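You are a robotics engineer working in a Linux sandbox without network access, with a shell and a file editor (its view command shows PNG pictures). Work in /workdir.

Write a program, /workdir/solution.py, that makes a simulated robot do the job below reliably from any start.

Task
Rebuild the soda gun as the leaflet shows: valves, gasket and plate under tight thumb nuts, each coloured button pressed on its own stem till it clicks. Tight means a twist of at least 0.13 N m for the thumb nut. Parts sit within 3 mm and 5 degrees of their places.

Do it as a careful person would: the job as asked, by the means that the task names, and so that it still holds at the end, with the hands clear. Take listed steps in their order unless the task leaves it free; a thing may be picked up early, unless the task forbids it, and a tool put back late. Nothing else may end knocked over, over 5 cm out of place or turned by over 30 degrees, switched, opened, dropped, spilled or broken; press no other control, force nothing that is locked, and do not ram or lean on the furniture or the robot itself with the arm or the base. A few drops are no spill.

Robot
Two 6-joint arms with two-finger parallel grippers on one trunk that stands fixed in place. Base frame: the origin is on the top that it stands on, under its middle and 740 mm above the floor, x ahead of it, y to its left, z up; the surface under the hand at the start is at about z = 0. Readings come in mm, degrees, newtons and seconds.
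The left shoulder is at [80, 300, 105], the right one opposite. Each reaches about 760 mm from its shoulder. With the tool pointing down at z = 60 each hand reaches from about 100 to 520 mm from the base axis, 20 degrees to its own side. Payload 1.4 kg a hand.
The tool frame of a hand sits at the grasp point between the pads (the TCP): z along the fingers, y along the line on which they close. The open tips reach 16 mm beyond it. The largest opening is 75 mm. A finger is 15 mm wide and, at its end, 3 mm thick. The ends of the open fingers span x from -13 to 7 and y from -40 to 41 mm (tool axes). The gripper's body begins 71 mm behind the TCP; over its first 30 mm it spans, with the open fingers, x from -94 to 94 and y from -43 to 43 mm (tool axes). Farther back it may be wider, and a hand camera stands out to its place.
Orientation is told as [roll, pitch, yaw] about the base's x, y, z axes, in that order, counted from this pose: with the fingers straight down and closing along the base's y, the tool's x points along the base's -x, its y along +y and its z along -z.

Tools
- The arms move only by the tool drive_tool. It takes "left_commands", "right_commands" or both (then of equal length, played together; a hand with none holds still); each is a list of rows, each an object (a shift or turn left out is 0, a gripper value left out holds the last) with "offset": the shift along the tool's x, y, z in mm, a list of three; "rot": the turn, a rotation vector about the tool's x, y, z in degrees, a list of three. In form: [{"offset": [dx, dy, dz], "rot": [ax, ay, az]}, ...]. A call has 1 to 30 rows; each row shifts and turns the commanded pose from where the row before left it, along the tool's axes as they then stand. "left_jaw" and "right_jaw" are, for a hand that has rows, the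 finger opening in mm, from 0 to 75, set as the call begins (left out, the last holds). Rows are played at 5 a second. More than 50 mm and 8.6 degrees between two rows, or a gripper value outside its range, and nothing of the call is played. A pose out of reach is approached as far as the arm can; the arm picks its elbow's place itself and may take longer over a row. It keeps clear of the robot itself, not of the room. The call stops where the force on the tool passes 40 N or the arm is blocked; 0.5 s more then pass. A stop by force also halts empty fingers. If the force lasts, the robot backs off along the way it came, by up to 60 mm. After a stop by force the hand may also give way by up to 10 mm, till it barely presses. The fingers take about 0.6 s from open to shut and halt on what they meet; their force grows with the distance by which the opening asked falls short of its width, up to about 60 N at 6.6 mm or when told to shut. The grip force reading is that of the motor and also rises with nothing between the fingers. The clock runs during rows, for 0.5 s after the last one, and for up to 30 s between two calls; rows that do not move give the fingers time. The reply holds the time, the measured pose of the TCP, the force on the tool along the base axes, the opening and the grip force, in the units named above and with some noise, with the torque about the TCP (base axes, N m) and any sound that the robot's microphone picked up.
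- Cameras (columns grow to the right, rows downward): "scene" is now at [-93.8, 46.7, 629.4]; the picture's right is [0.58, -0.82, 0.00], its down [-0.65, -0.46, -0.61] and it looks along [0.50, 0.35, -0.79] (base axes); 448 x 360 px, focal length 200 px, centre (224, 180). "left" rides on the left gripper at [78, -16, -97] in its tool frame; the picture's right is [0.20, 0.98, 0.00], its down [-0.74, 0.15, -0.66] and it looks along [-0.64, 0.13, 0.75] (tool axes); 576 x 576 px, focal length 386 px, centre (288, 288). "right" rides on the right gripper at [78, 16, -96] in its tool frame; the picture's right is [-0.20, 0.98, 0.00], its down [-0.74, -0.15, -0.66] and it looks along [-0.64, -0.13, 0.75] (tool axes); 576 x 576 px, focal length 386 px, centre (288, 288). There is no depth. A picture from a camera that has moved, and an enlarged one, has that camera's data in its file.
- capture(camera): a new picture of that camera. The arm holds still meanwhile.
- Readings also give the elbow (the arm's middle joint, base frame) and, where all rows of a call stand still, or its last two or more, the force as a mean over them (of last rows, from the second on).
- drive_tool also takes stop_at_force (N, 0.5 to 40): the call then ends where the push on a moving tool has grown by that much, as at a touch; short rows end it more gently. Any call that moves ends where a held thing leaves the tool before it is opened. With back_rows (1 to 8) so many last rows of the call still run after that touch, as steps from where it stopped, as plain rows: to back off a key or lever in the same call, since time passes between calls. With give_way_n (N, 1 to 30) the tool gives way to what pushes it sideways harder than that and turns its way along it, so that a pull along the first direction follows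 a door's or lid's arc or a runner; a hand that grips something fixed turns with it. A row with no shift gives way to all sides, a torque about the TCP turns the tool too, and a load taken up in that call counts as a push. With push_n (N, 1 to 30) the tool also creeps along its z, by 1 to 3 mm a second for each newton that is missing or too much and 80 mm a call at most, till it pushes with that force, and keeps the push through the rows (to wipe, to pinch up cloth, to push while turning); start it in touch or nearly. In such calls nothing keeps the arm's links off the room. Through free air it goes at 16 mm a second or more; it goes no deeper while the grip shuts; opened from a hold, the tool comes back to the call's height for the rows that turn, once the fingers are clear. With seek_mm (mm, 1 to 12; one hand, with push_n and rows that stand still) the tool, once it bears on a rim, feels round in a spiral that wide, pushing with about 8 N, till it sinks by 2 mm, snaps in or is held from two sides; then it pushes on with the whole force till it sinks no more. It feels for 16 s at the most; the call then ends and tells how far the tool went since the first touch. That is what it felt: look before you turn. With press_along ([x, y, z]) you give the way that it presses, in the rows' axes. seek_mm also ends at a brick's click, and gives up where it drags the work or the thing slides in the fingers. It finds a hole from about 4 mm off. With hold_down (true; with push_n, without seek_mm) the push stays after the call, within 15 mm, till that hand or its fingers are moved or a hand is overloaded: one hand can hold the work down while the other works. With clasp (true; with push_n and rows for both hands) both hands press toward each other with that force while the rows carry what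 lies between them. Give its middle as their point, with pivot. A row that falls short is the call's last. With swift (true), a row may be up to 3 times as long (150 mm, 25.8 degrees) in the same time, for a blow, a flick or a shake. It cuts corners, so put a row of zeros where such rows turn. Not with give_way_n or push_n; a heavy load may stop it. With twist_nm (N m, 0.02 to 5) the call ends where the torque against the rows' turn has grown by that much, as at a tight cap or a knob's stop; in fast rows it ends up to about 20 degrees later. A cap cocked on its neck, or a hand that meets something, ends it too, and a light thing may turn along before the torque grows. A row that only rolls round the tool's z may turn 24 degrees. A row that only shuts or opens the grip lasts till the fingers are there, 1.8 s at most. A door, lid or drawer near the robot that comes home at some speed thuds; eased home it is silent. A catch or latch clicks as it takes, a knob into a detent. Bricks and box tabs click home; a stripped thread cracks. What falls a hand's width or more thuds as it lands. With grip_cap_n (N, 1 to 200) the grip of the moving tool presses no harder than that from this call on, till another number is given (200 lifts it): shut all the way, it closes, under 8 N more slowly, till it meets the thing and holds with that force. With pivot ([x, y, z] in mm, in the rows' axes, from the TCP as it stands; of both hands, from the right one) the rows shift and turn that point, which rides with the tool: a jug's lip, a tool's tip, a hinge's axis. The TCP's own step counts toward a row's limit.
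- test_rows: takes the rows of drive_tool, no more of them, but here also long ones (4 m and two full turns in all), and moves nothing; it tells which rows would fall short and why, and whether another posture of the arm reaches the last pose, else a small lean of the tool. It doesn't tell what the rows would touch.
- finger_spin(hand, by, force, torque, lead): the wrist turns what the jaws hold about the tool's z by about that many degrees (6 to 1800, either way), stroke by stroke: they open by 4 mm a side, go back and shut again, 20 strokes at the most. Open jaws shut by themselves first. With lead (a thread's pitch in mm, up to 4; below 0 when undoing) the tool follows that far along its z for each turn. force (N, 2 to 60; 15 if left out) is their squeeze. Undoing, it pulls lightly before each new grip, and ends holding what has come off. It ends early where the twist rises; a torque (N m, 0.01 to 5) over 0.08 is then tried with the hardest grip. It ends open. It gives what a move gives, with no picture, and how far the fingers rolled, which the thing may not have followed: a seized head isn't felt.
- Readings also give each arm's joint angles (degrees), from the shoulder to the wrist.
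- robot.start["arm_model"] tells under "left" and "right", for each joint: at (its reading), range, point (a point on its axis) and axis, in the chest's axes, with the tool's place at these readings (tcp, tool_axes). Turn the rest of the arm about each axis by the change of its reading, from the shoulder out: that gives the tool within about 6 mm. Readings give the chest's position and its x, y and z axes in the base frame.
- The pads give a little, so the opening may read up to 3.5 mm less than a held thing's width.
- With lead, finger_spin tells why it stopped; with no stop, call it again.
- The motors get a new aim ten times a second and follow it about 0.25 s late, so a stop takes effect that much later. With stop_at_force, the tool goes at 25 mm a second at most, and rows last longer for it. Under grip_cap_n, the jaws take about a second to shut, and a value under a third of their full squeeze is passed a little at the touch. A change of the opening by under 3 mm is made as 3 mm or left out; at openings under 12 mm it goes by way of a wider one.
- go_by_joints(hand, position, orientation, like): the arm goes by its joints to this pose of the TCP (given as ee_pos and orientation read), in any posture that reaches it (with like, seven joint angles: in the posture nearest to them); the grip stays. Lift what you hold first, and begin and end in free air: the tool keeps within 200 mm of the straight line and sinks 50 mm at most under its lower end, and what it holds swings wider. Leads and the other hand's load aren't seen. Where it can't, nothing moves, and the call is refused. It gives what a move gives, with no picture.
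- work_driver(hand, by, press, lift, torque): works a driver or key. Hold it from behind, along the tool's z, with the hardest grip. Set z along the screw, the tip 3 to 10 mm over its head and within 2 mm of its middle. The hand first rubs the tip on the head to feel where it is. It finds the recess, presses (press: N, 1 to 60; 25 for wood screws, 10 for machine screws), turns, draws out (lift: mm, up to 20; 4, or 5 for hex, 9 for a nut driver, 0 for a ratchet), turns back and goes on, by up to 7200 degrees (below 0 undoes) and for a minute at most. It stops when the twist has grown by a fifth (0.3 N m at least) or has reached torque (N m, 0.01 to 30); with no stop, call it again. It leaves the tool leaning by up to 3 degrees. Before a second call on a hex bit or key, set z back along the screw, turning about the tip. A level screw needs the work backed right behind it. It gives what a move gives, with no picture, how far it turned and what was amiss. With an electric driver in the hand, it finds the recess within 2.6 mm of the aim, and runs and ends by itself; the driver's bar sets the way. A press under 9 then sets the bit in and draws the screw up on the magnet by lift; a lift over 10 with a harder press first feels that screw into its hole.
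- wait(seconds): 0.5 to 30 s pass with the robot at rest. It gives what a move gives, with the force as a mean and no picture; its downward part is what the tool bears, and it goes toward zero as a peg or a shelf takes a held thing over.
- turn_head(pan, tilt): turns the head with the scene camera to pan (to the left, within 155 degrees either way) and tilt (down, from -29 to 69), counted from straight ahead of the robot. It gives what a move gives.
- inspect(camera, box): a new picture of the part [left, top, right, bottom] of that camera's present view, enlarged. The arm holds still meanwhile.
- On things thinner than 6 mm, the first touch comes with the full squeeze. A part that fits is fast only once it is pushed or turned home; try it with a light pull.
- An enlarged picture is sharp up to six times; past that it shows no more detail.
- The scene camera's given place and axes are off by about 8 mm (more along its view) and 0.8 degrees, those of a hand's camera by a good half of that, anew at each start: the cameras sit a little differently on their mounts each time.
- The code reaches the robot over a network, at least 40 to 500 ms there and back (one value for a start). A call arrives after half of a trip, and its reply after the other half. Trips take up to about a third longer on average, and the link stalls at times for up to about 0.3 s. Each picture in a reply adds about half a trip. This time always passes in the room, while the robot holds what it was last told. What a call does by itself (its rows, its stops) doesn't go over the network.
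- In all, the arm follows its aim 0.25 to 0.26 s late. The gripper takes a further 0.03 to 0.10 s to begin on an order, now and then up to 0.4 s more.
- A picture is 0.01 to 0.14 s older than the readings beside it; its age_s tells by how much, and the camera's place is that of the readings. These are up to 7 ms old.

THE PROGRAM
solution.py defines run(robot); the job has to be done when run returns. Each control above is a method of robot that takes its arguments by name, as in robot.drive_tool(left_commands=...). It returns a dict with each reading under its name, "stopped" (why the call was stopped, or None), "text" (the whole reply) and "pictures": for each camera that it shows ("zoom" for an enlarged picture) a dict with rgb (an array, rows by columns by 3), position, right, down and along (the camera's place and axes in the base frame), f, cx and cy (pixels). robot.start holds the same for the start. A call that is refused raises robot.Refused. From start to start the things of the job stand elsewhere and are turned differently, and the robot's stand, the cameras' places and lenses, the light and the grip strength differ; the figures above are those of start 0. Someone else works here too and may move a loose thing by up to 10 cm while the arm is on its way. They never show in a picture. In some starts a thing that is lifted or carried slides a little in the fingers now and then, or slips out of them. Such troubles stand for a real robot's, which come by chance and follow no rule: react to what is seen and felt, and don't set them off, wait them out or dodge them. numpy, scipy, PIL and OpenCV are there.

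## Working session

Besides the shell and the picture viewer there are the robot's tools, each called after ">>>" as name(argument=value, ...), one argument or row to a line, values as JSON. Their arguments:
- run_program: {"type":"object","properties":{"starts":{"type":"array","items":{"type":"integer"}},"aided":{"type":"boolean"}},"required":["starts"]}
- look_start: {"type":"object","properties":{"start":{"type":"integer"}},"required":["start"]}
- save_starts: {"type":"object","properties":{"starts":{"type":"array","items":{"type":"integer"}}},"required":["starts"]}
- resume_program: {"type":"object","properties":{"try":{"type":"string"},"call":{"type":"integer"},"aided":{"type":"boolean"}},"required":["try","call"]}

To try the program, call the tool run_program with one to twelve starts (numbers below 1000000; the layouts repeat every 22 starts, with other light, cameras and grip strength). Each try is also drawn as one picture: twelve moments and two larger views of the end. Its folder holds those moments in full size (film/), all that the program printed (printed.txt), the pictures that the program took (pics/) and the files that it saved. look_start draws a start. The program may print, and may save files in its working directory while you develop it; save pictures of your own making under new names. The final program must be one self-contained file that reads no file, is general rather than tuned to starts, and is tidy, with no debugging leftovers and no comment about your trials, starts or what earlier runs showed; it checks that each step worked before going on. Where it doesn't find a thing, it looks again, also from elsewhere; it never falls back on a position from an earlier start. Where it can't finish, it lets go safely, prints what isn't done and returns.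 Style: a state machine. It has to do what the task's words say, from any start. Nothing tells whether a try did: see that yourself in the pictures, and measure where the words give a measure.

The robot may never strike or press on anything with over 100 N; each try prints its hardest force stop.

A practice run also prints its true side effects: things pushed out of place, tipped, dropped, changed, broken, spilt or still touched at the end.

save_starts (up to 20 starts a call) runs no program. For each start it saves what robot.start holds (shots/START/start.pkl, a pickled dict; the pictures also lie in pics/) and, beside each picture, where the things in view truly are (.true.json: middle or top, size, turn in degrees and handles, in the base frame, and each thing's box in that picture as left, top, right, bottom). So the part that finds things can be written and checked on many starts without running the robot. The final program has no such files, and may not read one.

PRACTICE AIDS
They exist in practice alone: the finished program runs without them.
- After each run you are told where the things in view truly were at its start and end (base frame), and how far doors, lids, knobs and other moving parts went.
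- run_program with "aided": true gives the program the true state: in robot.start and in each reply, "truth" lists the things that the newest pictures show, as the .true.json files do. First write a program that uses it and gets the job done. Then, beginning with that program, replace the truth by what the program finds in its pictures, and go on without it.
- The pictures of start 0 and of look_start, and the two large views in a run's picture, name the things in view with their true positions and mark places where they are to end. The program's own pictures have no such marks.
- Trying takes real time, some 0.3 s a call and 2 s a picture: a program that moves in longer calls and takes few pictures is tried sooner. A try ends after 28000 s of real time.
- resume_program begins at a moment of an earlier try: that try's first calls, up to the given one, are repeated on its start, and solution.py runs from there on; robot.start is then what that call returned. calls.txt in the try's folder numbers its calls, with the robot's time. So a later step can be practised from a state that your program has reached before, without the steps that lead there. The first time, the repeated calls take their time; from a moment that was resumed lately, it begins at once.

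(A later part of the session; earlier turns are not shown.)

```bash
cd /workdir; cat src/f_finder.py src/g_planner.py
```

```text
# ------------------------------------------------------------------------------------ finder

UPRIGHT = [(0, 0)]
ANY_WAY = UPRIGHT + [(90, yaw) for yaw in range(0, 360, 10)] + [(180, 0)]


def by_score(parts):
    return sorted(filter(None, parts), key=lambda part: -part.score)


class Finder:
    """Finds the parts in one picture."""

    def __init__(self, bench, view):
        self.bench, self.view, self.supports = bench, view, bench.supports()
        self.solids = self.supports + bench.fixtures
        self.edges = Edges(view, self.solids)

    def spots(self, known):
        """The pixels at which something small stands out that is none of the known parts."""
        busyness = self.edges.busyness()
        while busyness.max() > 0.13:
            pixel = np.array(np.unravel_index(busyness.argmax(), busyness.shape))[::-1]
            cv2.circle(busyness, pixel.tolist(), int(self.view.focal / 24), 0, -1)
            if not any(self.covers(part, pixel) for part in known() if part.shape in ROUND):
                yield pixel

    def shows(self, part):
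        """Whether the picture shows the place of a part well enough to tell if it is there."""
        pixels = self.view.pixels(part.axis)
        return (self.view.inside(pixels, 6).all() and sample(self.edges.free, pixels).min() > 0.9
                and self.view.scale(part.middle) > 1.1
                and in_sight(self.solids, self.view.eye, part.axis + UP).mean() > 0.4)

    def covers(self, part, pixel):
        reach = (part.shape.radius + 3) * self.view.scale(part.middle)
        return length(self.view.pixels(part.axis) - pixel).min() < reach

    def is_level(self, point, level):
        """Whether that level is the one that things rest on at the point."""
        under = point[None] * [1, 1, 0] + UP * (level - 0.5)
        return ((level == 0 or clearance(self.supports, under, enough=1) < 0)
                and clearance(self.solids, under + 1.5 * UP, enough=1) > 0)

    def best(self, pixel, level, shape, ways):
        """The part of that shape that fits best near the pixel, if it can rest there."""
        found = []
        for tilt, yaw in ways:
            height = shape.radius if tilt == 90 else shape.height / 2
            pose = shape.resting(self.view.on_level(pixel, level + height), level, tilt, yaw)
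            found.append(Part(shape, *self.edges.search(shape, pose, 9)))
        part = by_score(found)[0]
        return part if self.is_level(part.middle, level) else None

    def candidates(self, pixel, shapes, ways, levels=None):
        """The parts that may be at a pixel, the likeliest first."""
        found = []
        for level in levels or {0, *(round(solid.high[2], 1) for solid in self.supports)}:
            point = self.view.on_level(pixel, level + 9)
            if (length(point - self.bench.arm.foot) < 640 and self.view.scale(point) > 1.1
                    and any(self.is_level(self.view.on_level(pixel, level + h), level) for h in (5, 14, 23))
                    and in_sight(self.solids, self.view.eye, point)[0]):
                found += [self.best(pixel, level, shape, ways) for shape in shapes]
        return by_score(found)

    def sheets(self, sheet):
        """Where a sheet may lie, flat or aslant, as told by the pattern of its holes."""
        view = self.view
        for level in (3, 16, 40, 66, 88):
            pairs = replace(self.bench.covers[sheet], top=level).discover([view])
            if pairs:
                holes, middles = (np.array(points) for points in zip(*pairs))
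                sights = np.ascontiguousarray(view.sights(view.pixels(middles))[:, :2])
                _, swing, shift = cv2.solvePnP(holes, sights, np.eye(3), None, flags=cv2.SOLVEPNP_IPPE)
                top = view.camera @ frame(cv2.Rodrigues(swing)[0], shift[:, 0])
                if top[2, 2] > 0.5 and -3 < top[2, 3] < 110:
                    yield Part(sheet, top @ frame(None, -UP * sheet.height))

    def measure(self, part, reach=9):
        """The part as a close picture shows it, near its place and resting about as it did."""
        if part.shape not in ROUND:
            pose, score = Edges(self.view).locate(part.shape, [part.pose], reach, [3, 3, 1, 1, 1, 3])
            red, green, _ = np.median(sample(self.view.rgb, self.view.pixels(carried(
                pose, box((-5, 5), (-28, 0, 28), [part.shape.height])))), axis=0)
            return replace(part, pose=pose, score=score * ((red > 1.6 * green) == (part.shape is GASKET)))
        swings = range(-24, 25, 6) if part.lying else [0]
        poses = [turned(part.pose, UP * swing, part.middle) for swing in swings]
        if part.tilt > 45:
            poses += [part.shape.flipped(pose) for pose in poses]
        pose, score = self.edges.locate(part.shape, poses, reach, [3, 3, 0.1, 0.1, 0.1, 5])
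        part = replace(part, pose=pose, score=score)
        colour = self.colour(part)
        return part if colour is None else replace(part, colour=colour)

    def colour(self, part):
        """A button's colour beside that of the table, or None if too little of it is seen."""
        if part.shape is not BUTTON:
            return None
        skin = replace(BUTTON, circles=[(7.5, 6.3), (7.5, 8.4), (7.5, 10.5), (5.9, 14)], sides=[])
        pixels = self.edges.outline(skin, part.pose)[1]
        pixels = pixels[self.view.inside(pixels) & (sample(self.edges.free, pixels) > 0.9)]
        if len(pixels) < 10:
            return None
        coarse = self.view.rgb[::4, ::4]
        table = coarse[length(tint(coarse) - tint(self.bench.table_colour)) < 0.08]
        table = np.median(table, axis=0) if len(table) > 100 else self.bench.table_colour
        share = np.log((np.median(sample(self.view.rgb, pixels), axis=0) + 12) / (table + 12))
        return np.r_[-np.diff(share), share.max()]


def rated(part, finders):
    """The part with the score and the colour that all the pictures give it, or None if unseen."""
    finders = [finder for finder in finders if finder.shows(part)]
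    if not finders:
        return None
    poses, scores = zip(*(finder.edges.search(part.shape, part.pose, 2.0) for finder in finders))
    colours = [finder.colour(replace(part, pose=pose)) for finder, pose in zip(finders, poses)]
    colours = [colour for colour in colours if colour is not None]
    middle = np.average([pose[:3, 3] for pose in poses], axis=0, weights=np.square(scores) + 1e-6)
    return replace(part, pose=frame(part.pose[:3, :3], middle),
                   score=(sum(scores) + 0.3) / (len(scores) + 0.5),
                   colour=np.median(colours, axis=0) if colours else None)


class Scout:
    """Keeps the bench's list of parts up to date, and measures what the hand works on."""

    def __init__(self, bench):
        self.bench, self.hand, self.arm = bench, bench.hand, bench.arm
        self.phantoms = []
        self.sheet_shifts = {}

    def take_stock(self, views):
        """Lists the round parts that stand upright in these pictures."""
        bench, finders = self.bench, [Finder(self.bench, view) for view in views]

        def admit(guesses):
            for part in by_score(rated(guess, finders) for guess in guesses):
                others = [other for other in bench.parts
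                          if other.shape in ROUND and length(other.middle - part.middle) < 13]
                if part.score > 0.64 and all(other.score < part.score - 0.1 for other in others):
                    bench.parts = [other for other in bench.parts if other not in others] + [part]

        admit(part for part in bench.sockets() if part.middle[2] < 30)
        for finder in finders:
            for pixel in finder.spots(lambda: [part for part in bench.parts if part.score > 0.8]):
                admit(part for part in finder.candidates(pixel, ROUND, UPRIGHT, [0, 3])[:2] if part.score > 0.62)

    def sight_gun(self):
        """Measures the gun from the two postures in which the sheets are laid on and hide it."""
        gun = self.bench.gun.pose
        for side in (-90, 90):
            self.bench.travel(tool_pose(gun[:3, 3] + 42 * UP, bearing(gun[:3, 0]) + side), left_jaw=70)
            pose, score = Edges(self.hand.look(gun[:3, 3], 130)).locate(
                Pattern(BORE), [gun], 4, [2, 2, 1, 0.2, 0.2, 0.5])
            self.sheet_shifts[side] = pose @ inverse(gun) if score > 0.6 else frame()

    def close_look(self, part):
        return Finder(self.bench, self.hand.look(part.middle, part.shape.frame_width))

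    def confirm(self, part, reach=9):
        """Looks closely at a part and notes where it is. Returns it, or None if it isn't seen."""
        seen = self.close_look(part).measure(part, reach)
        if seen.score < 0.6:
            return None
        self.bench.forget(part)
        self.bench.admit(seen)
        return seen

    def identify(self, guess):
        """Looks closely at what may be a part, and notes what it is. Returns the part or None."""
        finder, guesses = self.close_look(guess), [guess]
        if guess.shape in ROUND:
            guesses += finder.candidates(finder.view.pixels(guess.middle), ROUND, ANY_WAY)[:3]
        sockets = [part for part in self.bench.sockets() if length(part.middle - guess.middle) < 20]
        part = by_score([finder.measure(part) for part in guesses]
                        + [finder.measure(part, 2) for part in sockets])[0]
        if part.score < 0.75 or self.bench.fitted(part):
            self.phantoms.append(guess)
            return None
        self.bench.admit(part)
        return part

    def glance(self, point):
        """Makes sure that nothing unknown stands near a point where the fingers are to go."""
        finder = Finder(self.bench, self.hand.look())
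        for pixel in finder.spots(lambda: self.bench.parts + self.phantoms):
            if length(finder.view.on_level(pixel, 10) - point) < 70:
                for guess in finder.candidates(pixel, ROUND, UPRIGHT, [0, 3])[:1]:
                    if guess.score > 0.7:
                        self.identify(guess)

    def scan(self, seat, least, known):
        """Looks closely at each thing in view that may be the seat's part, till that is found."""
        bench, shape, finder = self.bench, seat.shape, Finder(self.bench, self.hand.look())
        guesses = [Part(shape, part.pose, finder.edges.search(shape, part.pose, 2)[1])
                   for part in bench.sockets() if finder.shows(part)]
        if shape in ROUND:
            for pixel in finder.spots(known):
                guesses += finder.candidates(pixel, [shape], ANY_WAY)[:1]
        else:
            guesses += finder.sheets(shape)
        for guess in by_score(guesses):
            if guess.score > least and not any(
                    other.shape in ROUND and length(other.middle - guess.middle) < 8 for other in known()):
                self.identify(guess)
                if bench.parts_for(seat):
                    return True
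        return False

    def search(self, seat, point, tour):
        """Seeks the part for a seat, first around the point. Later tours doubt what is known."""
        bench, azimuth = self.bench, self.arm.azimuth(point)
        before = list(bench.parts) if tour else []
        self.phantoms = []

        def known():
            return self.phantoms + [part for part in bench.parts if part not in before or bench.fitted(part)]

        radius = np.clip(length((point - self.arm.foot)[:2]), 150, 440)
        nearby = [(azimuth, radius, 135, spin, 0) for spin in (0, -85, 85)]
        afar = sorted(LOOKOUTS, key=lambda place: length(self.arm.foot + heading(place[0]) * place[1] - point))
        for azimuth, radius, height, spin, pitch in nearby + afar:
            spin = np.clip(spin + 25 * tour * (-1) ** tour, -105, 105)
            bench.travel(bench.lookout(azimuth, radius, height, spin, pitch), left_jaw=4)
            if self.scan(seat, 0.55 - 0.08 * tour, known):
                return True
        return False

    def gauge(self, part, hold):
        """The pose that the held part has in the tool's frame, or None if it isn't seen there."""
        shape = part.shape
        view = self.hand.look(carried(self.hand.pose @ hold, UP * shape.height / 2), shape.frame_width)
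        edges, axes, pose = Edges(view), view.tool[:3, :3], view.tool @ hold
        spread = [2, 0.3, 2, 0.5, 5, 0.1] if shape in ROUND else [2, 1, 2, 1, 4, 1]
        swings = [turned(pose, axes[:, 1] * swing, carried(pose, UP * shape.grip.height))
                  for swing in (0, -6, 6, -12, 12, -20, 20, -30, 30, -42, 42)]
        pose, score = max((edges.locate(shape, poses, reach, spread, axes)
                           for poses, reach in (([pose], 3), (swings, 9))), key=lambda found: found[1])
        return inverse(view.tool) @ pose if score > 0.5 else None

    def rim(self, seat, held):
        """The pose at which the held part meets the gun, as seen from the hand's posture."""
        if seat.mark is None:
            side = 90 if self.hand.pose[:3, 1] @ seat.pose[:3, 0] < 0 else -90
            return self.sheet_shifts[side] @ seat.rim
        edges = Edges(self.hand.look(seat.rim[:3, 3], 45), [held.solid])
        pose, score = edges.locate(seat.mark, [seat.rim], 2.5, [2, 2, 0.1, 0.1, 0.1, 0.1])
        return pose if score > 0.6 else seat.rim

    def seated(self, seat):
        """The part that a close picture shows on a seat, or None."""
        part = Part(seat.shape, seat.pose)
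        finder = self.close_look(part)
        if seat.shape in ROUND:
            poses = [seat.pose] + [shifted(seat.pose, -UP * NUT_TRAVEL)] * (seat.shape is NUT)
            part = Part(seat.shape, *finder.edges.locate(seat.shape, poses, 1.5, [0.5, 0.5, 2, 1, 1, 0.1]))
        else:
            part = finder.measure(part, 2)
        return part if part.score > 0.6 and seat.bears(part) else None


# ----------------------------------------------------------------------------------- planner

LOOK_BACK = 45.0
HOVER = 14.0


def cheapest(options, *tests):
    """The least cost and its option. Each test adds to the cost, and is made only if it matters."""
    heap = [(cost, k, 0, option) for k, (cost, option) in enumerate(options)]
    heapq.heapify(heap)
    while heap:
        cost, k, stage, option = heapq.heappop(heap)
        if stage == len(tests):
            return cost, option
        cost += tests[stage](option)
        if cost < np.inf:
            heapq.heappush(heap, (cost, k, stage + 1, option))
    return np.inf, None


def squeezed(part, tool):
    """The pose that a part takes in the tool's frame when the jaws shut on it."""
    hold = inverse(tool) @ part.pose
    point, axis = carried(hold, UP * part.shape.grip.height), hold[:3, 2]
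    swing = np.degrees(np.cross(axis, unit(axis * [1, 0, 1])))
    return shifted(turned(hold, swing, point), point * [0, -1, 0])


def lean_of(hold):
    """By how much a held part leans when the fingers point straight down."""
    return -bearing([-hold[2, 2], hold[0, 2]])


def holding(hold, foot, yaw, tilt=0.0):
    """The tool's pose at which the held part has its foot there, with that tilt."""
    pose = tool_pose(foot, yaw, wrapped(tilt - lean_of(hold)))
    return shifted(pose, -pose[:3, :3] @ hold[:3, 3])


@dataclass(eq=False)
class Grasp:
    """A way to take a part. The hand comes and goes upright, or slanted along its fingers.

    The yaw counts from the way that the part points, unless it is round and stands.
    """
    part: Part
    yaw: float
    pitch: float
    roll: float
    aside: float
    slanted: bool
    opening: float

    @cached_property
    def pose(self):
        part = self.part
        if part.shape not in ROUND:
            pose = part.pose @ tool_pose([0, self.aside, -2], self.yaw, self.pitch) @ frame(None, -16 * UP)
            floor = 0.0
        else:
            yaw = self.yaw + part.lying * bearing(part.pose[:3, 2])
            pose = (tool_pose(carried(part.pose, UP * part.shape.grip.height), yaw, self.pitch)
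                    @ frame(turn([self.roll, 0, 0])) @ frame(None, [-self.aside, 0, -8]))
            floor = part.solid.low[2] + 2.4
        tips = carried(pose, np.concatenate(hand_pieces(self.opening)[4:]))[:, 2].min()
        return shifted(pose, UP * max(floor - tips, 0))

    @cached_property
    def hold(self):
        return squeezed(self.part, self.pose)

    def back(self, distance):
        return shifted(self.pose, distance * (-self.pose[:3, 2] if self.slanted else UP))


class Planner:
    """Chooses how to take a part and how to put it down."""

    def __init__(self, bench):
        self.bench, self.hand, self.arm = bench, bench.hand, bench.arm
        self.chance = np.random.default_rng(0)

    def awkwardness(self, pose):
        """The cost of an arm's posture."""
        joints = self.arm.joints_for(pose)
        leeway = -np.inf if joints is None else self.arm.leeway(joints)
        return max(10 - leeway, 0) / 4 if leeway > -10 else np.inf

    def tightness(self, poses, opening, solids):
        """The cost of passing near things on the way out from the first pose."""
        least = 3.0
        for pose in poses:
            least = min(least, self.bench.room(pose, opening, solids)
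                        - min(length((pose - poses[0])[:3, 3]) / 15, 4))
            if least < 0:
                return np.inf
        return 2 * (3 - least)

    def refusal(self, above, pose):
        """No cost if the robot lets the hand go to the first pose and on to the second one."""
        try:
            path = self.bench.route(self.hand.pose, above) + self.hand.straight(above, pose, 15)
        except Trouble:
            return np.inf
        return 0 if self.hand.allows(path) else np.inf

    def putting(self, shape, hold, places, solids, confirm=False):
        """The cost and the tool's pose for putting a part on the best of these places.

        A place is a cost, an upright pose for the part's foot, and the part's tilt.
        """
        def above(pose, height=34):
            return shifted(pose, UP * height)

        options = []
        for cost, place, tilt in places:
            azimuth = self.arm.azimuth(place[:3, 3])
            spins = (range(-135, 136, 15) if shape in ROUND
                     else wrapped(bearing(place[:3, 0]) + np.array([-90, 90]) - azimuth))
            options += [(cost + abs(spin) / 60, holding(hold, place[:3, 3], azimuth + spin, tilt))
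                        for spin in spins if abs(wrapped(tilt - lean_of(hold))) < 75]
        tests = [self.awkwardness, lambda pose: self.awkwardness(above(pose)),
                 lambda pose: self.tightness([above(pose, shape.grip.overhang), above(pose)],
                                             shape.grip.width + 8, solids)]
        if confirm:
            tests.append(lambda pose: self.refusal(above(pose), pose))
        return cheapest(options, *tests)

    def spare_places(self, part, solids):
        """Places for a part that has to be taken anew on its way: a sheet's rest, or free table."""
        if part.shape not in ROUND:
            panel = self.bench.covers[part.shape]
            return [(8, part.pose if panel.pose is None else shifted(panel.footing, 12 * UP), 0)]
        points = [self.arm.foot + radius * heading(azimuth)
                  for radius in range(170, 420, 30) for azimuth in range(-70, 71, 7)]
        rooms = [clearance(solids, point + np.outer([8, 30], UP), enough=60) for point in points]
        best = np.argsort(-np.array(rooms) + 8 * self.chance.random(len(points)))[:4]
        ways = [(8, 0, 0)] + [(cost, side * tilt, part.shape.radius) for side in (-1, 1)
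                              for cost, tilt in ((20, 90), (22, 105)) if part.tilt > tilt - 45]
        return [(cost, frame(None, points[k] + UP * height), tilt) for k in best for cost, tilt, height in ways]

    def grasps(self, part, whim):
        """All ways to take a part, each with its cost. A whim makes for other choices."""
        azimuth = self.arm.azimuth(part.middle)
        if part.shape not in ROUND:
            facing, ways = bearing(part.pose[:3, 0]), [(-90, 90), range(-24, 25, 8), [0], (0, -14, 14, -28, 28)]
        elif part.lying:
            facing, ways = bearing(part.pose[:3, 2]), [(0, 180), range(-44, 45, 4), [0], (0, 3)]
        else:
            facing, ways = 0, [azimuth + np.arange(-135, 136, 15), range(-40, 41, 8), (0, -10, 10, -20, 20), (0, 3)]
        whims = {yaw: whim * self.chance.random() for yaw in ways[0]}
        for yaw, pitch, roll, aside, slanted, play in itertools.product(*ways, (False, True), (12, 7)):
            if pitch or roll or not slanted:
                cost = (abs(wrapped(facing + yaw - azimuth)) / 60 + abs(pitch) / 10 + abs(roll) / 4
                        + abs(aside) / 2 + slanted / 2 + (12 - play) / 4 + whims[yaw])
                yield cost, Grasp(part, yaw, pitch, roll, aside, slanted, part.shape.grip.width + play)

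    def taking(self, part, seat, whim=0.0):
        """The best grasp for bringing a part to its seat, or else nearer to that."""
        others = self.bench.solids(without=part)
        places, known = [(0, seat.pose, 0)] + self.spare_places(part, others), {}

        def blindness(grasp):
            eye = (grasp.back(LOOK_BACK) @ self.arm.mount)[:3, 3]
            share = in_sight(others, eye, part.axis + UP).mean()
            return 4 * (1 - share) if share > 0.4 else np.inf

        def way_out(grasp):
            poses = [grasp.back(distance) for distance in (part.shape.grip.overhang, 15, 30, LOOK_BACK)]
            poses += [shifted(poses[-1], UP * rise) for rise in (25, 50) if poses[-1][2, 3] + rise < 130]
            load = carried(grasp.hold, part.shape.corners())
            if grasp.slanted and any(clearance(others, carried(grasp.back(distance), load)) < 0.5
                                     for distance in (4, 15, 30)):
                return np.inf
            return self.tightness(poses, grasp.opening, others + [part.solid] * (part.shape in ROUND))

        def onward(grasp):
            key = round(lean_of(grasp.hold)), *grasp.hold[:3, 3].round()
            if key not in known:
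                known[key] = self.putting(part.shape, grasp.hold, places, others)[0]
            return known[key]

        grasp = cheapest(self.grasps(part, whim), lambda grasp: self.awkwardness(grasp.pose),
                         lambda grasp: self.awkwardness(grasp.back(LOOK_BACK)), blindness, way_out, onward,
                         lambda grasp: self.refusal(grasp.back(LOOK_BACK), grasp.pose))[1]
        if grasp is None:
            raise Trouble(f"there is no way to take the {part.kind}")
        return grasp
```

```bash
cd /workdir; cat src/h_job.py; ls runs dev
```

```text
# --------------------------------------------------------------------------------------- job

class Job:
    """The state machine. Each state is a method that does one step and returns the next state."""

    SETBACKS = 14
    TOURS = 3
    # Where to aim beside the measured place, along the hand's x and y, each time a part has not gone in.
    OFFSETS = [(0, 0), (0, 0), (1.5, 0), (-1.5, 0), (0, 1.5), (0, -1.5), (3, 0), (-3, 0)]
    STROKES = 30
    TIGHT_NM = 0.3

    def __init__(self, robot):
        self.robot = robot
        self.hand = Hand(robot)
        self.bench = Bench(self.hand)
        self.planner, self.scout = Planner(self.bench), Scout(self.bench)
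        self.seat = self.part = self.grasp = self.hold = self.goal = self.way_out = None
        self.last_place = None
        self.setbacks = self.tours = self.misses = 0

    def run(self, state):
        while state is not None:
            try:
                state = state()
            except (Trouble, self.robot.Refused) as trouble:
                state = self.setback(trouble)

    @property
    def held(self):
        """The part where the hand now holds it."""
        return replace(self.part, pose=self.hand.pose @ self.hold)

    # States that find the work.

    def survey(self):
        """Calibrates the arm, and finds the gun and the parts."""
        views = self.bench.calibrate()
        self.bench.furnish(views)
        self.scout.take_stock(views)
        self.scout.sight_gun()
        return self.choose

    def choose(self):
        """Takes up the leaflet's first step that is not done, and picks a part for it."""
        seat = next((seat for seat in self.bench.seats if not seat.done), None)
        if seat is None:
            return self.finish
        if seat is not self.seat:
            self.seat, self.setbacks, self.tours = seat, 0, 0
            self.last_place = seat.pose[:3, 3] if self.last_place is None else self.last_place
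        parts = self.bench.parts_for(seat)
        if not parts:
            return self.search
        self.part = parts[0]
        return self.check if seat.bears(self.part) else self.approach

    def search(self):
        """Looks for a part that is not where it was, or has not been seen yet."""
        if self.scout.search(self.seat, self.last_place, self.tours):
            return self.choose
        self.tours += 1
        if self.tours < self.TOURS:
            return self.search
        print(f"No {self.seat.kind} is to be found.")
        return self.finish

    # States that fetch a part.

    def approach(self):
        """Chooses a grasp and goes to where the part is seen from just short of it."""
        self.part.attempts += 1
        self.grasp = self.planner.taking(self.part, self.seat, whim=1.5 * self.setbacks)
        self.bench.travel(self.grasp.back(LOOK_BACK), left_jaw=self.grasp.opening)
        return self.aim

    def aim(self):
        """Looks whether the part is still there, and whether the grasp still suits it."""
        planned = self.grasp
        self.scout.glance(self.part.middle)
        seen = self.scout.confirm(self.part)
        if seen is None:
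            self.lose(self.part)
            raise Trouble(f"the {self.seat.kind} is not where it was")
        self.part, self.grasp = seen, replace(planned, part=seen)
        change = inverse(planned.pose) @ self.grasp.pose
        room = self.bench.room(self.grasp.back(seen.shape.grip.overhang), planned.opening,
                               self.bench.solids(without=seen))
        if (seen.kind != self.seat.kind or room < -0.7 or length(change[:3, 3]) > 10
                or length(turn_of(change[:3, :3])) > 10 or abs(seen.tilt - planned.part.tilt) > 10):
            raise Trouble(f"the {self.seat.kind} calls for another grasp")
        return self.take

    def take(self):
        """Goes down, grips the part and lifts it."""
        hand, grasp, grip = self.hand, self.grasp, self.part.shape.grip
        self.way_out = grasp.back(LOOK_BACK)
        hand.reach(grasp.back(10))
        hand.reach(grasp.pose)
        hand.grip(grip.width, grip.force)
        self.hold, self.misses = squeezed(self.part, hand.pose), 0
        self.bench.forget(self.part)
        hand.move(self.way_out, step=8)
        self.way_out = None
        return self.carry

    def carry(self):
        """Brings the part over its seat, if it can go on as it is held."""
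        self.goal = self.planner.putting(self.part.shape, self.hold, [(0, self.seat.pose, 0)],
                                         self.bench.solids(), confirm=True)[1]
        if self.goal is None or self.misses >= len(self.OFFSETS):
            return self.put_aside
        self.hover(self.seat.depth + HOVER)
        return self.gauge

    def gauge(self):
        """Measures how the part sits in the fingers."""
        hold = self.scout.gauge(self.part, self.hold)
        if hold is None:
            return self.put_aside
        slid = abs(wrapped(lean_of(hold) - lean_of(self.hold))) > 6 or length((hold - self.hold)[:3, 3]) > 5
        self.hold = hold
        return self.carry if slid else self.insert

    def put_aside(self):
        """Sets the part down, so that it can be taken anew."""
        hand, solids = self.hand, self.bench.solids()
        places = self.planner.spare_places(self.held, solids)
        self.goal = self.planner.putting(self.part.shape, self.hold, places, solids, confirm=True)[1]
        if self.goal is None:
            raise Trouble(f"there is no place to put the {self.seat.kind} down")
        self.hover(30)
        hand.reach(shifted(self.goal, 8 * UP))
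        hand.nudge(-12 * UP, step=2)
        self.last_place, self.tours = self.held.middle, 0
        self.let_go()
        self.setbacks += 1
        return self.search if self.setbacks < self.SETBACKS else self.finish

    # States that fit a part.

    def insert(self):
        """Lines the part up with its seat and lowers it, feeling whether it goes in."""
        hand, seat = self.hand, self.seat
        rim = self.scout.rim(seat, self.held)
        goal = seat.shape.nearest(self.held.pose, rim) @ inverse(self.hold)
        goal = shifted(goal, turn(UP * (bearing(goal[:3, 1]) - 90)) @ [*self.OFFSETS[self.misses], 0])
        self.way_out, hand.clicked = shifted(goal, HOVER * UP), False
        hand.reach(shifted(goal, 3 * UP), within=0.3)
        for way, sunk in ((12, 3.5), (seat.depth, seat.depth - 4.5)):
            hand.nudge(-UP * way, step=2)
            if (goal - hand.pose)[2, 3] < sunk and not (seat.shape is BUTTON and hand.clicked):
                self.misses += 1
                raise Trouble(f"the {seat.kind} has not gone in")
        if seat.shape is BUTTON:
            return self.press
        self.let_go()
        self.bench.admit(replace(self.part, pose=seat.pose))
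        return self.check

    def press(self):
        """Presses the held button on its stem till it clicks."""
        hand = self.hand
        while not hand.clicked and hand.overdrive < 50 and hand.nudge(-5 * UP, step=2):
            pass
        clicked = hand.clicked
        self.let_go()
        self.bench.admit(replace(self.part, pose=self.seat.pose))
        self.seat.fast = clicked
        return self.check

    def check(self):
        """Looks whether the part sits on its seat, if need be from other sides."""
        bench, seat = self.bench, self.seat
        place = seat.pose[:3, 3]
        self.part = bench.parts_for(seat)[0]
        for spin in (None, 0, -70, 70):
            if spin is not None:
                bench.travel(tool_pose(place * [1, 1, 0] + 125 * UP, bench.arm.azimuth(place) + spin), left_jaw=60)
            seen = self.scout.seated(seat)
            if seen is not None:
                break
        else:
            self.lose(self.part)
            raise Trouble(f"the {seat.kind} is not on its seat")
        bench.admit(replace(self.part, pose=seen.pose))
        if seat.shape in (NUT, BUTTON) and not seat.fast:
            return self.regrip
        seat.done = True
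        print(f"The {seat.kind} is in place.")
        return self.choose

    def regrip(self):
        """Takes a nut or a button that sits loose on its seat from straight above."""
        hand, seat, grip = self.hand, self.seat, self.seat.shape.grip
        place = seat.pose[:3, 3]
        pose = tool_pose(place + UP * (grip.height + (2.5 if seat.shape is NUT else 8)),
                         self.bench.arm.azimuth(place) + (85 if seat.shape is NUT else 0))
        self.goal, self.way_out = pose, shifted(pose, 30 * UP)
        self.bench.travel(self.way_out, left_jaw=grip.width + 10)
        hand.reach(pose)
        if seat.shape is NUT:
            return self.tighten
        hand.grip(grip.width, grip.force)
        return self.press

    def tighten(self):
        """Screws the nut down stroke by stroke, till it bears the twist asked for."""
        hand, start = self.hand, self.goal

        def stroke(angle):
            return shifted(turned(start, -UP * angle, start[:3, 3]), -4 * UP)

        def twist():
            return abs(hand.reply["left_wrist_torque"][2])

        for _ in range(self.STROKES):
            hand.grip(NUT.grip.width, 200)
            if not hand.move(stroke(170), twist_nm=0.25):
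                for _ in range(7):
                    aim = hand.aim
                    hand.play([hand.joints_for(turned(aim, -4 * UP, aim[:3, 3]))] * 4)
                    self.seat.fast = twist() >= self.TIGHT_NM
                    if self.seat.fast:
                        hand.play([hand.joints] * 2)
                        self.let_go()
                        return self.check
            hand.release(NUT.grip.width + 10)
            hand.move(start)
            hand.settle(start, within=1.0)
        raise Trouble("the thumb nut does not get tight")

    # States that deal with trouble, and the end.

    def setback(self, trouble):
        print(f"Setback: {trouble}.")
        self.setbacks += 1
        if isinstance(trouble, Slip):
            self.hold, self.last_place, self.tours = None, self.hand.pose[:3, 3], 0
        return self.recover if self.setbacks < self.SETBACKS else self.finish

    def recover(self):
        """Backs the hand away from what it worked on, and goes on from how things now stand."""
        hand, way_out, self.way_out = self.hand, self.way_out, None
        if way_out is not None:
            hand.ease()
            if self.hold is None:
                hand.release(self.seat.shape.grip.width + 8)
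            hand.move(way_out, step=8)
        if not self.bench.seats:
            return self.survey
        return self.choose if self.hold is None else self.carry

    def finish(self):
        """Puts down what the hand may hold, takes the hand clear and tells what is left to do."""
        steps = [self.recover] if self.hold is None else [self.recover, self.put_aside]
        for step in steps + [lambda: self.bench.travel(self.bench.lookout(0, 190, 150, 0, 0), left_jaw=40)]:
            with suppress(Trouble, self.robot.Refused):
                step()
        left = [seat.kind for seat in self.bench.seats if not seat.done] if self.bench.seats else ["everything"]
        print("Not done: " + ", ".join(left) + "." if left else "The soda gun is rebuilt.")

    # Moves that several states share.

    def hover(self, height):
        """Carries the part to that height over the goal."""
        self.bench.travel(shifted(self.goal, UP * height), carried(self.hold, self.part.shape.corners()))

    def let_go(self):
        self.hand.ease()
        self.hand.release(self.part.shape.grip.width + 8)
        self.hold = self.way_out = None
        self.hand.nudge(30 * UP, step=10, rest=1)

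    def lose(self, part):
        self.last_place, self.tours = part.middle, 0
        self.bench.forget(self.part)


def run(robot):
    job = Job(robot)
    job.run(job.survey)
dev:
ba1.py
ba2.py
build.sh
cal1.py
cal2.py
data.py
e1.py
e2.py
e3.py
e4.py
fing.py
harness.py
head.py
head2.py
kin.py
l.py
lib.py
mont.py
old
p1.py
p2.py
p3.py
sheet.py
t1.py
t10.py
t11.py
t12.py
t2.py
t3.py
t4.py
t5.py
t6.py
t7.py
t8.py
t9.py
v.py
x1.py
x2.py
x3.py
x4.py
x5.py
x6.py
x7.py
x8.py

runs:
002_start1
003_start0
004_start0
005_start0
006_start0
007_start2
007_start4
007_start8
008_start0
009_start0
009_start1
009_start17
009_start2
009_start4
009_start5
009_start6
009_start8
010_start0
011_start0
012_start10
012_start11
012_start12
012_start13
012_start14
012_start15
012_start16
012_start2
012_start3
012_start6
012_start7
012_start9
013_start17
013_start18
013_start19
014_start17
015_start17
016_start17
017_start0
018_start0
019_start0
020_start0
021_start0
022_start0
023_start0
023_start1
```

```bash
cd /workdir; cut -c1-900 runs/023_start0/printed.txt | head -50
```

```text
  SURVEY:0 
  gasket [478. 331.  13.] 1.00; plate [462. 102.  14.] 1.00; yellow button [298. 261.   7.] 1.01 col -11/18; red button [336.  23.   7.] 0.95 col -13/14; green button [258.  29.   7.] 0.95 col -13/56; blue button [213.  76.   7.] 0.95 col -13/29; brown button [186. 115.   7.] 0.91 col -13/19; thumb nut [221. 184.  10.] 0.97; purple button [274. 216.   7.] 0.99 col -13/17; valve [145. 225.  18.] 0.91; thumb nut [237. 291.  10.] 0.97; white button [275. 360.   7.] 1.04 col -16/17; valve [170. 495.  19.] 1.02; valve [199. 498.  18.] 0.98; valve [242. 534.  18.] 1.02; valve [414. 590.  18.] 0.99; valve [488. 516.  19.] 0.96; orange button [473. 572.   7.] 1.00 col -11/24; valve [505. 556.  19.] 0.97;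 valve [420. 308.  18.] 1.07 shifts [array([ 0.5, -0.2,  0. ]), array([ 0.5, -0.1, -0.2])] gun [363.3 282.1]
The valve is in place.
  CHOOSE:70 APPROACH:70 [grasp y15 p0 r0 a0 o19] AIM:72 [ident@74 [421. 308.  18.] 1.01->1.33 valve t0] [confirm@75 1.31 [420. 308.  18.] [ 0.3  0.2 -0. ] t0] TAKE:75 CARRY:86 GAUGE:88 [gauge@89 0.94 [ 0.5 -0.5 -1.7] lean 0.1->0.6] INSERT:89 [rim@90 1.10 [0.3 0.2 0. ]] [down [0.3 0.  1. ] od 9 F[0.7, 1.3, 4.7]] CHECK:101 [seated@102 1.42 [ 0.3  0.2 -0. ] t0.6]
The valve is in place.
  CHOOSE:102 APPROACH:102 [grasp y0 p0 r0 a0 o19] AIM:104 [confirm@106 1.35 [170. 496.  18.] [ 0.1  1.  -0. ] t0] TAKE:106 CARRY:115 GAUGE:117 [gauge@118 0.82 [ 0.2 -0.4 -1.1] lean -0.1->0.3] INSERT:118 [rim@119 1.12 [ 0.2 -0.2  0. ]] [down [ 0.3 -0.8  0.1] od 9 F[0.8, 1.1, 7.4]] CHECK:126 [seated@127 1.41 [ 0.3 -0.5  0.1] t0.5]
The valve is in place.
  CHOOSE:127 APPROACH:127 [grasp y0 p0 r0 a0 o19] AIM:129 [confirm@131 1.37 [243. 535.  19.] [0.4 0.8 0. ] t0] TAKE:131 CARRY:140 GAUGE:142 [gauge@143 0.70 [ 0.1 -0.4 -1.1] lean -0.1->0.3] INSERT:143 [rim@144 1.13 [ 0.1 -0.   0. ]] [down [ 0.1 -0.   0. ] od 11 F[4.3, -1.2, 9.4]] CHECK:155 [seated@156 1.38 [0.1 0.1 0. ] t0.3]
The valve is in place.
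  CHOOSE:156 APPROACH:156 [grasp y0 p-8 r0 a0 o19] AIM:158 [confirm@160 1.36 [416. 590.  18.] [ 1.2 -0.4 -0. ] t0] TAKE:160 CARRY:171 GAUGE:173 [gauge@174 1.04 [ 0.2 -0.4 -1. ] lean 8.0->8.6] INSERT:174 [rim@175 1.13 [0.6 0.2 0. ]] [down [ 0.1 -0.3  0.3] od 9 F[2.3, -0.5, 7.7]] CHECK:186 [seated@187 1.40 [ 0.4  0.  -0.5] t0.3]
The valve is in place.
  CHOOSE:187 APPROACH:187 [grasp y0 p0 r0 a0 o19] AIM:189 [confirm@191 1.36 [199. 499.  19.] [0.3 0.8 0. ] t0] TAKE:191 CARRY:204 GAUGE:206 [gauge@207 1.18 [ 0.8 -0.5 -1.6] lean 0.3->-0.1] INSERT:207 [rim@208 1.11 [0.1 0.1 0. ]] [down [0.2 0.1 0.7] od 10 F[1.8, -0.1, 6.9]] CHECK:219 [seated@220 1.31 [-0.   0.8  0. ] t0.5]
  CHOOSE:220 APPROACH:220 [grasp y0 p-16 r0 a0 sl o19] AIM:222 [ident@224 [505. 556.  18.] 1.18->1.36 valve t0] [confirm@225 1.36 [505. 556.  18.] [ 0.1  0.5 -0. ] t0] TAKE:225 CARRY:238 PUT_ASIDE:238 [down [-158.2  196.3  -46.5] od 2 F[-0.1, 0.0, 0.9]]
  SEARCH:250 [ident@253 [188. 490.  18.] 1.08->1.37 valve t0]
The valve is in place.
  CHOOSE:253 APPROACH:253 [grasp y0 p0 r0 a0 o19] AIM:255 [confirm@257 1.37 [189. 491.  18.] [0.5 0.6 0. ] t0] TAKE:257 CARRY:264 GAUGE:266 [gauge@267 0.86 [ 0.3 -0.4 -1.1] lean -0.4->0.1] INSERT:267 [rim@268 1.10 [0.3 0.4 0. ]] [down [0.5 0.2 0.2] od 9 F[2.9, -0.4, 5.7]] CHECK:279 [seated@280 1.36 [ 0.3  0.4 -0. ] t0.4]
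The valve is in place.
  CHOOSE:280 APPROACH:280 [grasp y0 p-16 r0 a0 o19] AIM:282 [ident@284 [472. 569.   7.] 0.72->1.09 orange button t0] [confirm@285 1.41 [489. 516.  18.] [ 0.8  0.1 -0. ] t0] TAKE:285 CARRY:299 GAUGE:301 [gauge@302 1.15 [ 0.5 -0.4 -1.1] lean 15.8->16.9] INSERT:302 [rim@303 1.13 [-0.1 -0.1  0. ]] [down [ 0.8 -0.2 -0.1] od 8 F[-0.5, 0.1, 5.8]] CHECK:314 [seated@315 1.36 [ 0.3 -0.3 -0.3] t0.1]
The valve is in place.
  CHOOSE:315 APPROACH:315 [grasp y45 p0 r0 a0 o19] AIM:317 [confirm@319 1.43 [146. 225.  18.] [ 0.5 -0.3 -0. ] t0] TAKE:319 CARRY:330 GAUGE:332 [gauge@333 0.88 [ 0.6 -0.6 -1.4] lean 0.1->0.6] INSERT:333 [rim@334 1.13 [ 0.2 -0.3  0. ]] [down [-0.1  0.1  1.1] od 9 F[2.5, -0.4, 7.2]] CHECK:345 [seated@346 1.26 [ 0.5  0.2 -0.1] t0.3]
The gasket is in place.
  CHOOSE:346 APPROACH:346 [grasp y87 p0 r0 a0 o69] AIM:348 [confirm@350 1.40 [478. 331.  13.] [ 0.1  0.1 -0.1] t0] TAKE:350 CARRY:360 GAUGE:363 [gauge@364 1.35 [ 0.1 -0.3 -0. ] lean -0.0->-0.0] INSERT:364 [rim@364 1.35 [ 0.4 -0.2  0. ]] [down [1.2 0.6 1.4] od 10 F[2.2, 0.0, 7.7]] CHECK:375 [seated@376 1.00 [0.3 0.7 0.1] t0.5]
  CHOOSE:376 APPROACH:376 [grasp y119 p0 r0 a0 o69] AIM:379 [confirm@381 1.38 [462. 102.  14.] [ 0.2 -0.3 -0.3] t0] TAKE:381
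Setback: something is in the hand's way.
  RECOVER:384
The plate is in place.
  CHOOSE:387 APPROACH:387 [grasp y119 p0 r0 a0 o69] AIM:389 [confirm@391 1.38 [462. 102.  14.] [-0.2 -0.4 -0.1] t0] TAKE:391 CARRY:402 GAUGE:405 [gauge@406 1.27 [-0.2 -0.3  0.3] lean 0.0->0.0] INSERT:406 [rim@406 1.27 [ 0.4 -0.2  0. ]] [down [ 1.  -0.3  2.1] od 10 F[2.0, -0.9, 8.1]] CHECK:417 [seated@418 0.98 [-0.7 -0.2 -0. ] t0.1]
The thumb nut is in place.
  CHOOSE:418 APPROACH:418 [grasp y0 p0 r0 a0 o32] AIM:420 [confirm@422 1.05 [222. 183.  10.] [ 0.8 -0.3 -0. ] t0] TAKE:422 CARRY:432 GAUGE:434 [gauge@435 1.04 [-0.7 -0.3  0.2] lean -0.0->0.1] INSERT:435 [rim@436 0.99 [ 0.8 -0.3  0. ]] [down [ 1.  -0.5 -0.4] od 9 F[4.0, 0.8, 7.8]] CHECK:447 [seated@448 1.01 [-0.1 -0.6  0.4] t0.1] REGRIP:448 TIGHTEN:452 [!521 stopped in row 24 (left hand): the torque grew by the amount asked; the commanded pose is now the measured one] CHECK:530 [seated@531 0.87 [ 0.  -0.1 -4.6] t0.1]
The thumb nut is in place.
  CHOOSE:531 APPROACH:531 [grasp y-60 p0 r0 a0 o32] AIM:533 [confirm@535 1.02 [237. 291.  10.] [0.4 0.2 0. ] t0] TAKE:535 CARRY:546 GAUGE:548 [gauge@549 1.02 [-0.7 -0.3  0.3] lean 0.1->0.3] INSERT:549 [rim@550 0.82 [ 0.6  0.2 -0. ]] [down [ 0.8 -0.1 -0.4] od 8 F[3.1, -0.4, 6.3]] CHECK:561 [seated@562 0.97 [-0.4  0.1  0.5] t0.1] REGRIP:562 TIGHTEN:565 [!643 stopped in row 24 (left hand): the torque grew by the amount asked; the commanded pose is now the measured one] CHECK:650 [seated@651 0.92 [-0.  -0.1 -4.7] t0.1]
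The white button is in place.
  CHOOSE:651 APPROACH:651 [grasp y60 p0 r0 a0 o27] AIM:653 [confirm@655 1.10 [275. 360.   7.] [ 0.3 -0.1  0. ] t0 col -16/21] TAKE:655 CARRY:660 GAUGE:662 [gauge@663 0.75 [-1.  -0.2  0.1] lean -0.1->0.3] INSERT:663 [rim@664 1.14 [ 0.1  0.3 -0. ]] PRESS:672 [!673 heard: snap] [down [ 0.8 -0.4 -1.2] od 12 F[3.2, 0.1, 9.6]] CHECK:676 [seated@677 0.93 [-0.3 -0.5  0. ] t0.2]
The yellow button is in place.
  CHOOSE:677 APPROACH:677 [grasp y-120 p8 r0 a0 o27] AIM:679 [confirm@681 1.09 [300. 260.   7.] [ 1.2 -0.3  0. ] t0 col -8/22] TAKE:681 CARRY:695 GAUGE:698 [gauge@699 0.78 [ 0.7 -0.3 -0.1] lean -8.1->-7.7] INSERT:699 [rim@700 0.84 [-0.5  0.3  0. ]] PRESS:708 [!710 heard: snap] [down [ 1.1 -0.4 -0.9] od 18 F[1.7, 1.9, 9.8]] CHECK:713 [seated@714 1.09 [-0.9 -0.   0.1] t0.3]
The green button is in place.
  CHOOSE:714 APPROACH:714 [grasp y120 p8 r0 a0 o27] AIM:716 [confirm@718 1.02 [258.  29.   7.] [ 0.3  0.1 -0.1] t0 col -6/92] TAKE:718 CARRY:731 GAUGE:733 [gauge@734 0.79 [ 0.4 -0.3  0.4] lean -7.9->-7.7] INSERT:734 [rim@735 1.05 [-0.6 -0.5 -0. ]] PRESS:738 [!739 heard: snap] [down [ 0.9 -1.2 -1.1] od 13 F[2.1, 1.7, 8.7]] CHECK:742 [seated@743 1.03 [-0.6 -0.2  0.1] t0.3]
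The brown button is in place.
  CHOOSE:743 APPROACH:743 [grasp y0 p0 r0 a0 o27] AIM:746 [confirm@748 1.08 [187. 114.   7.] [ 0.9 -0.6 -0. ] t0 col -8/9] TAKE:748 CARRY:754 GAUGE:756 [gauge@757 0.74 [-0.6 -0.3  0.4] lean 0.0->0.2] INSERT:757 [rim@758 1.13 [-0.1  0.  -0. ]] PRESS:766 [!768 heard: snap] [down [ 0.9  0.2 -1.1] od 18 F[2.2, 0.4, 9.0]] CHECK:771 [seated@772 0.95 [ 0.  -0.1 -0.1] t0.1]
The purple button is in place.
  CHOOSE:772 APPROACH:772 [grasp y-45 p0 r0 a0 o27] AIM:774 [confirm@776 1.06 [275. 215.   7.] [ 1.  -0.7 -0. ] t0 col -11/31] TAKE:776 CARRY:785 GAUGE:787 [gauge@788 0.75 [-0.4 -0.2  0.5] lean 0.1->0.3] INSERT:788 [rim@789 0.97 [ 0.2  0.3 -0. ]] PRESS:797 [!798 heard: snap] [down [ 1.  -0.4 -1.1] od 13 F[3.7, 0.3, 9.2]] CHECK:801 [seated@802 0.92 [-0.  -0.2  0.1] t0.1]
The orange button is in place.
  CHOOSE:802 APPROACH:802 [grasp y-120 p0 r0 a0 o27] AIM:804 [confirm@806 1.08 [473. 572.   7.] [-0.4  0.1 -0. ] t0 col -11/29] TAKE:806 CARRY:813 GAUGE:815 [gauge@816 0.79 [ 0.9 -0.2 -0.4] lean -0.0->0.3] INSERT:816 [rim@817 1.07 [ 0.3 -0.4  0. ]] PRESS:825 [!826 heard: snap] [down [ 1.  -0.6 -0.8] od 14 F[1.5, 0.0, 10.0]] CHECK:829 [seated@830 0.97 [-0.1 -0.2 -0.1] t0.2]
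The blue button is in place.
  CHOOSE:830 APPROACH:830 [grasp y45 p0 r0 a0 o27] AIM:832 [confirm@834 1.08 [213.  76.   7.] [-0.1 -0.3 -0. ] t0 col -13/27] TAKE:834 CARRY:847 GAUGE:849 [gauge@850 0.82 [-0.5 -0.2 -0. ] lean 0.3->0.7] INSERT:850 [rim@851 1.10 [-0.1  0.1 -0. ]] PRESS:859 [!860 heard: snap] [down [ 1.   0.1 -1.2] od 12 F[3.6, 0.0, 9.9]] CHECK:863 [seated@864 0.95 [ 0.1  0.1 -0.1] t0.1]
The red button is in place.
  CHOOSE:864 APPROACH:864 [grasp y105 p0 r0 a0 o27] AIM:866 [confirm@868 1.05 [336.  22.   7.] [-0.  -0.1 -0. ] t0 col -11/28] TAKE:868 CARRY:881 GAUGE:883 [gauge@884 0.77 [-1.3 -0.3  0.3] lean -0.0->-0.0] INSERT:884 [rim@885 1.20 [-0.1  0.2  0. ]] PRESS:889 [!890 heard: snap] [down [ 0.7 -0.  -0.7] od 13 F[2.0, -0.6, 8.6]] CHECK:893 [seated@894 0.96 [ 0.  -0.2  0.1] t0.2]
The soda gun is rebuilt.
  CHOOSE:894 FINISH:894
calls 895 real 2142 cpu 71
```

```bash
cd /workdir; cut -c1-700 runs/023_start1/printed.txt | head -14
```

```text
  SURVEY:0 
  gasket [451. 318.  13.] 1.00; plate [455.  68.  14.] 1.00; valve [291. 186.  18.] 0.87; valve [468. 531.  18.] 0.87; thumb nut [275. 242.  10.] 1.01; valve [466. 450.  18.] 0.90; yellow button [297.  57.   7.] 0.98 col -12/18; valve [259. 184.  18.] 0.97; valve [255. 139.  19.] 0.94; green button [427. 201.   7.] 0.97 col -13/44; red button [136. 197.   7.] 0.95 col -11/22; purple button [142. 120.   7.] 0.91 col -13/21; valve [231. 222.  18.] 0.93; white button [153. 256.   7.] 1.01 col -16/17; valve [172. 336.  19.] 0.94; thumb nut [219. 271.  10.] 0.96; blue button [120. 340.   7.] 0.89 col -10/38; brown button [206. 378.   7.] 0.90 col -13/18; orange button [220. 595.   7.] 0.95 col -1
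The valve is in place.
  CHOOSE:69 APPROACH:69 [grasp y-15 p0 r0 a0 o19] AIM:71 [confirm@73 1.31 [260. 183.  18.] [ 0.7 -0.9 -0. ] t0] TAKE:73 CARRY:86 GAUGE:88 [gauge@89 0.86 [-0.8 -0.1  0.5] lean -0.2->0.2] INSERT:89 [rim@90 1.13 [ 0.3 -0.   0. ]] [down [ 1.4  0.4 -1.4] od 7 F[2.0, 0.0, 5.4]] CHECK:101 [seated@102 1.34 [ 0.8  0.4 -0.1] t0.7]
The valve is in place.
  CHOOSE:102 APPROACH:102 [grasp y0 p0 r0 a0 o19] AIM:104 [confirm@106 1.34 [321. 571.  18.] [ 1.2  0.9 -0. ] t0] TAKE:106 CARRY:116 GAUGE:118 [gauge@119 0.78 [-0.5 -0.1  0.4] lean -0.3->0.1] INSERT:119 [rim@120 1.13 [0.6 0.  0. ]] [down [ 2.2 -0.1 -1.1] od 7 F[3.0, -0.2, 7.2]] CHECK:131 [seated@132 1.42 [0.5 0.  0.9] t0.5]
  CHOOSE:132 APPROACH:132 [grasp y30 p0 r0 a0 o19] AIM:134 [ident@136 [173. 338.  18.] 0.97->1.30 valve t0] [confirm@137 1.28 [173. 338.  18.] [ 0.4  1.4 -0. ] t0] TAKE:137 CARRY:146 GAUGE:148 [gauge@149 0.91 [-0.7 -0.2  0.7] lean 0.1->0.5] INSERT:149 [rim@150 1.13 [0.2 0.2 0. ]]
Setback: the valve has not gone in.
The valve is in place.
  RECOVER:156 [down [ 1.2 -0.5 17.2] od 6 F[2.8, -0.4, 3.7]] CARRY:158 GAUGE:160 [gauge@161 0.88 [-0.1  0.1  0.2] lean 0.5->0.6] INSERT:161 [rim@162 1.12 [0.4 0.  0. ]] [down [ 1.9 -0.3 -1.6] od 8 F[2.5, -0.5, 4.8]] CHECK:173 [seated@174 1.33 [ 0.6 -0.   0.7] t0.6]
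The valve is in place.
  CHOOSE:174 APPROACH:174 [grasp y0 p0 r0 a0 o19] AIM:176 [ident@178 [292. 185.  18.] 1.04->1.36 valve t0] [confirm@179 1.36 [255. 138.  18.] [ 0.2 -1.3 -0. ] t0] TAKE:179 CARRY:190 GAUGE:192 [gauge@193 0.89 [-0.6 -0.2 -0.2] lean -0.3->-0.0] INSERT:193 [rim@194 1.12 [ 0.4 -0.4  0. ]] [down [ 1.1  0.1 -1. ] od 8 F[2.4, -1.1, 7.3]] CHECK:205 [seated@206 1.44 [ 0.4 -0.3  0. ] t0.7]
The valve is in place.
  CHOOSE:206 APPROACH:206 [grasp y-120 p0 r0 a0 o19] AIM:208 [confirm@210 1.27 [291. 185.  18.] [-0.   0.3 -0. ] t0] TAKE:210 CARRY:220 GAUGE:222 [gauge@223 0.99 [-0.1 -0.1 -0. ] lean -0.0->0.3] INSERT:223 [rim@224 1.12 [0.4 0.  0. ]] [down [ 1.   0.1 -0.9] od 8 F[1.9, 0.2, 5.8]] CHECK:235 [seated@236 1.31 [ 0.5  0.3 -0.1] t0.2]
```

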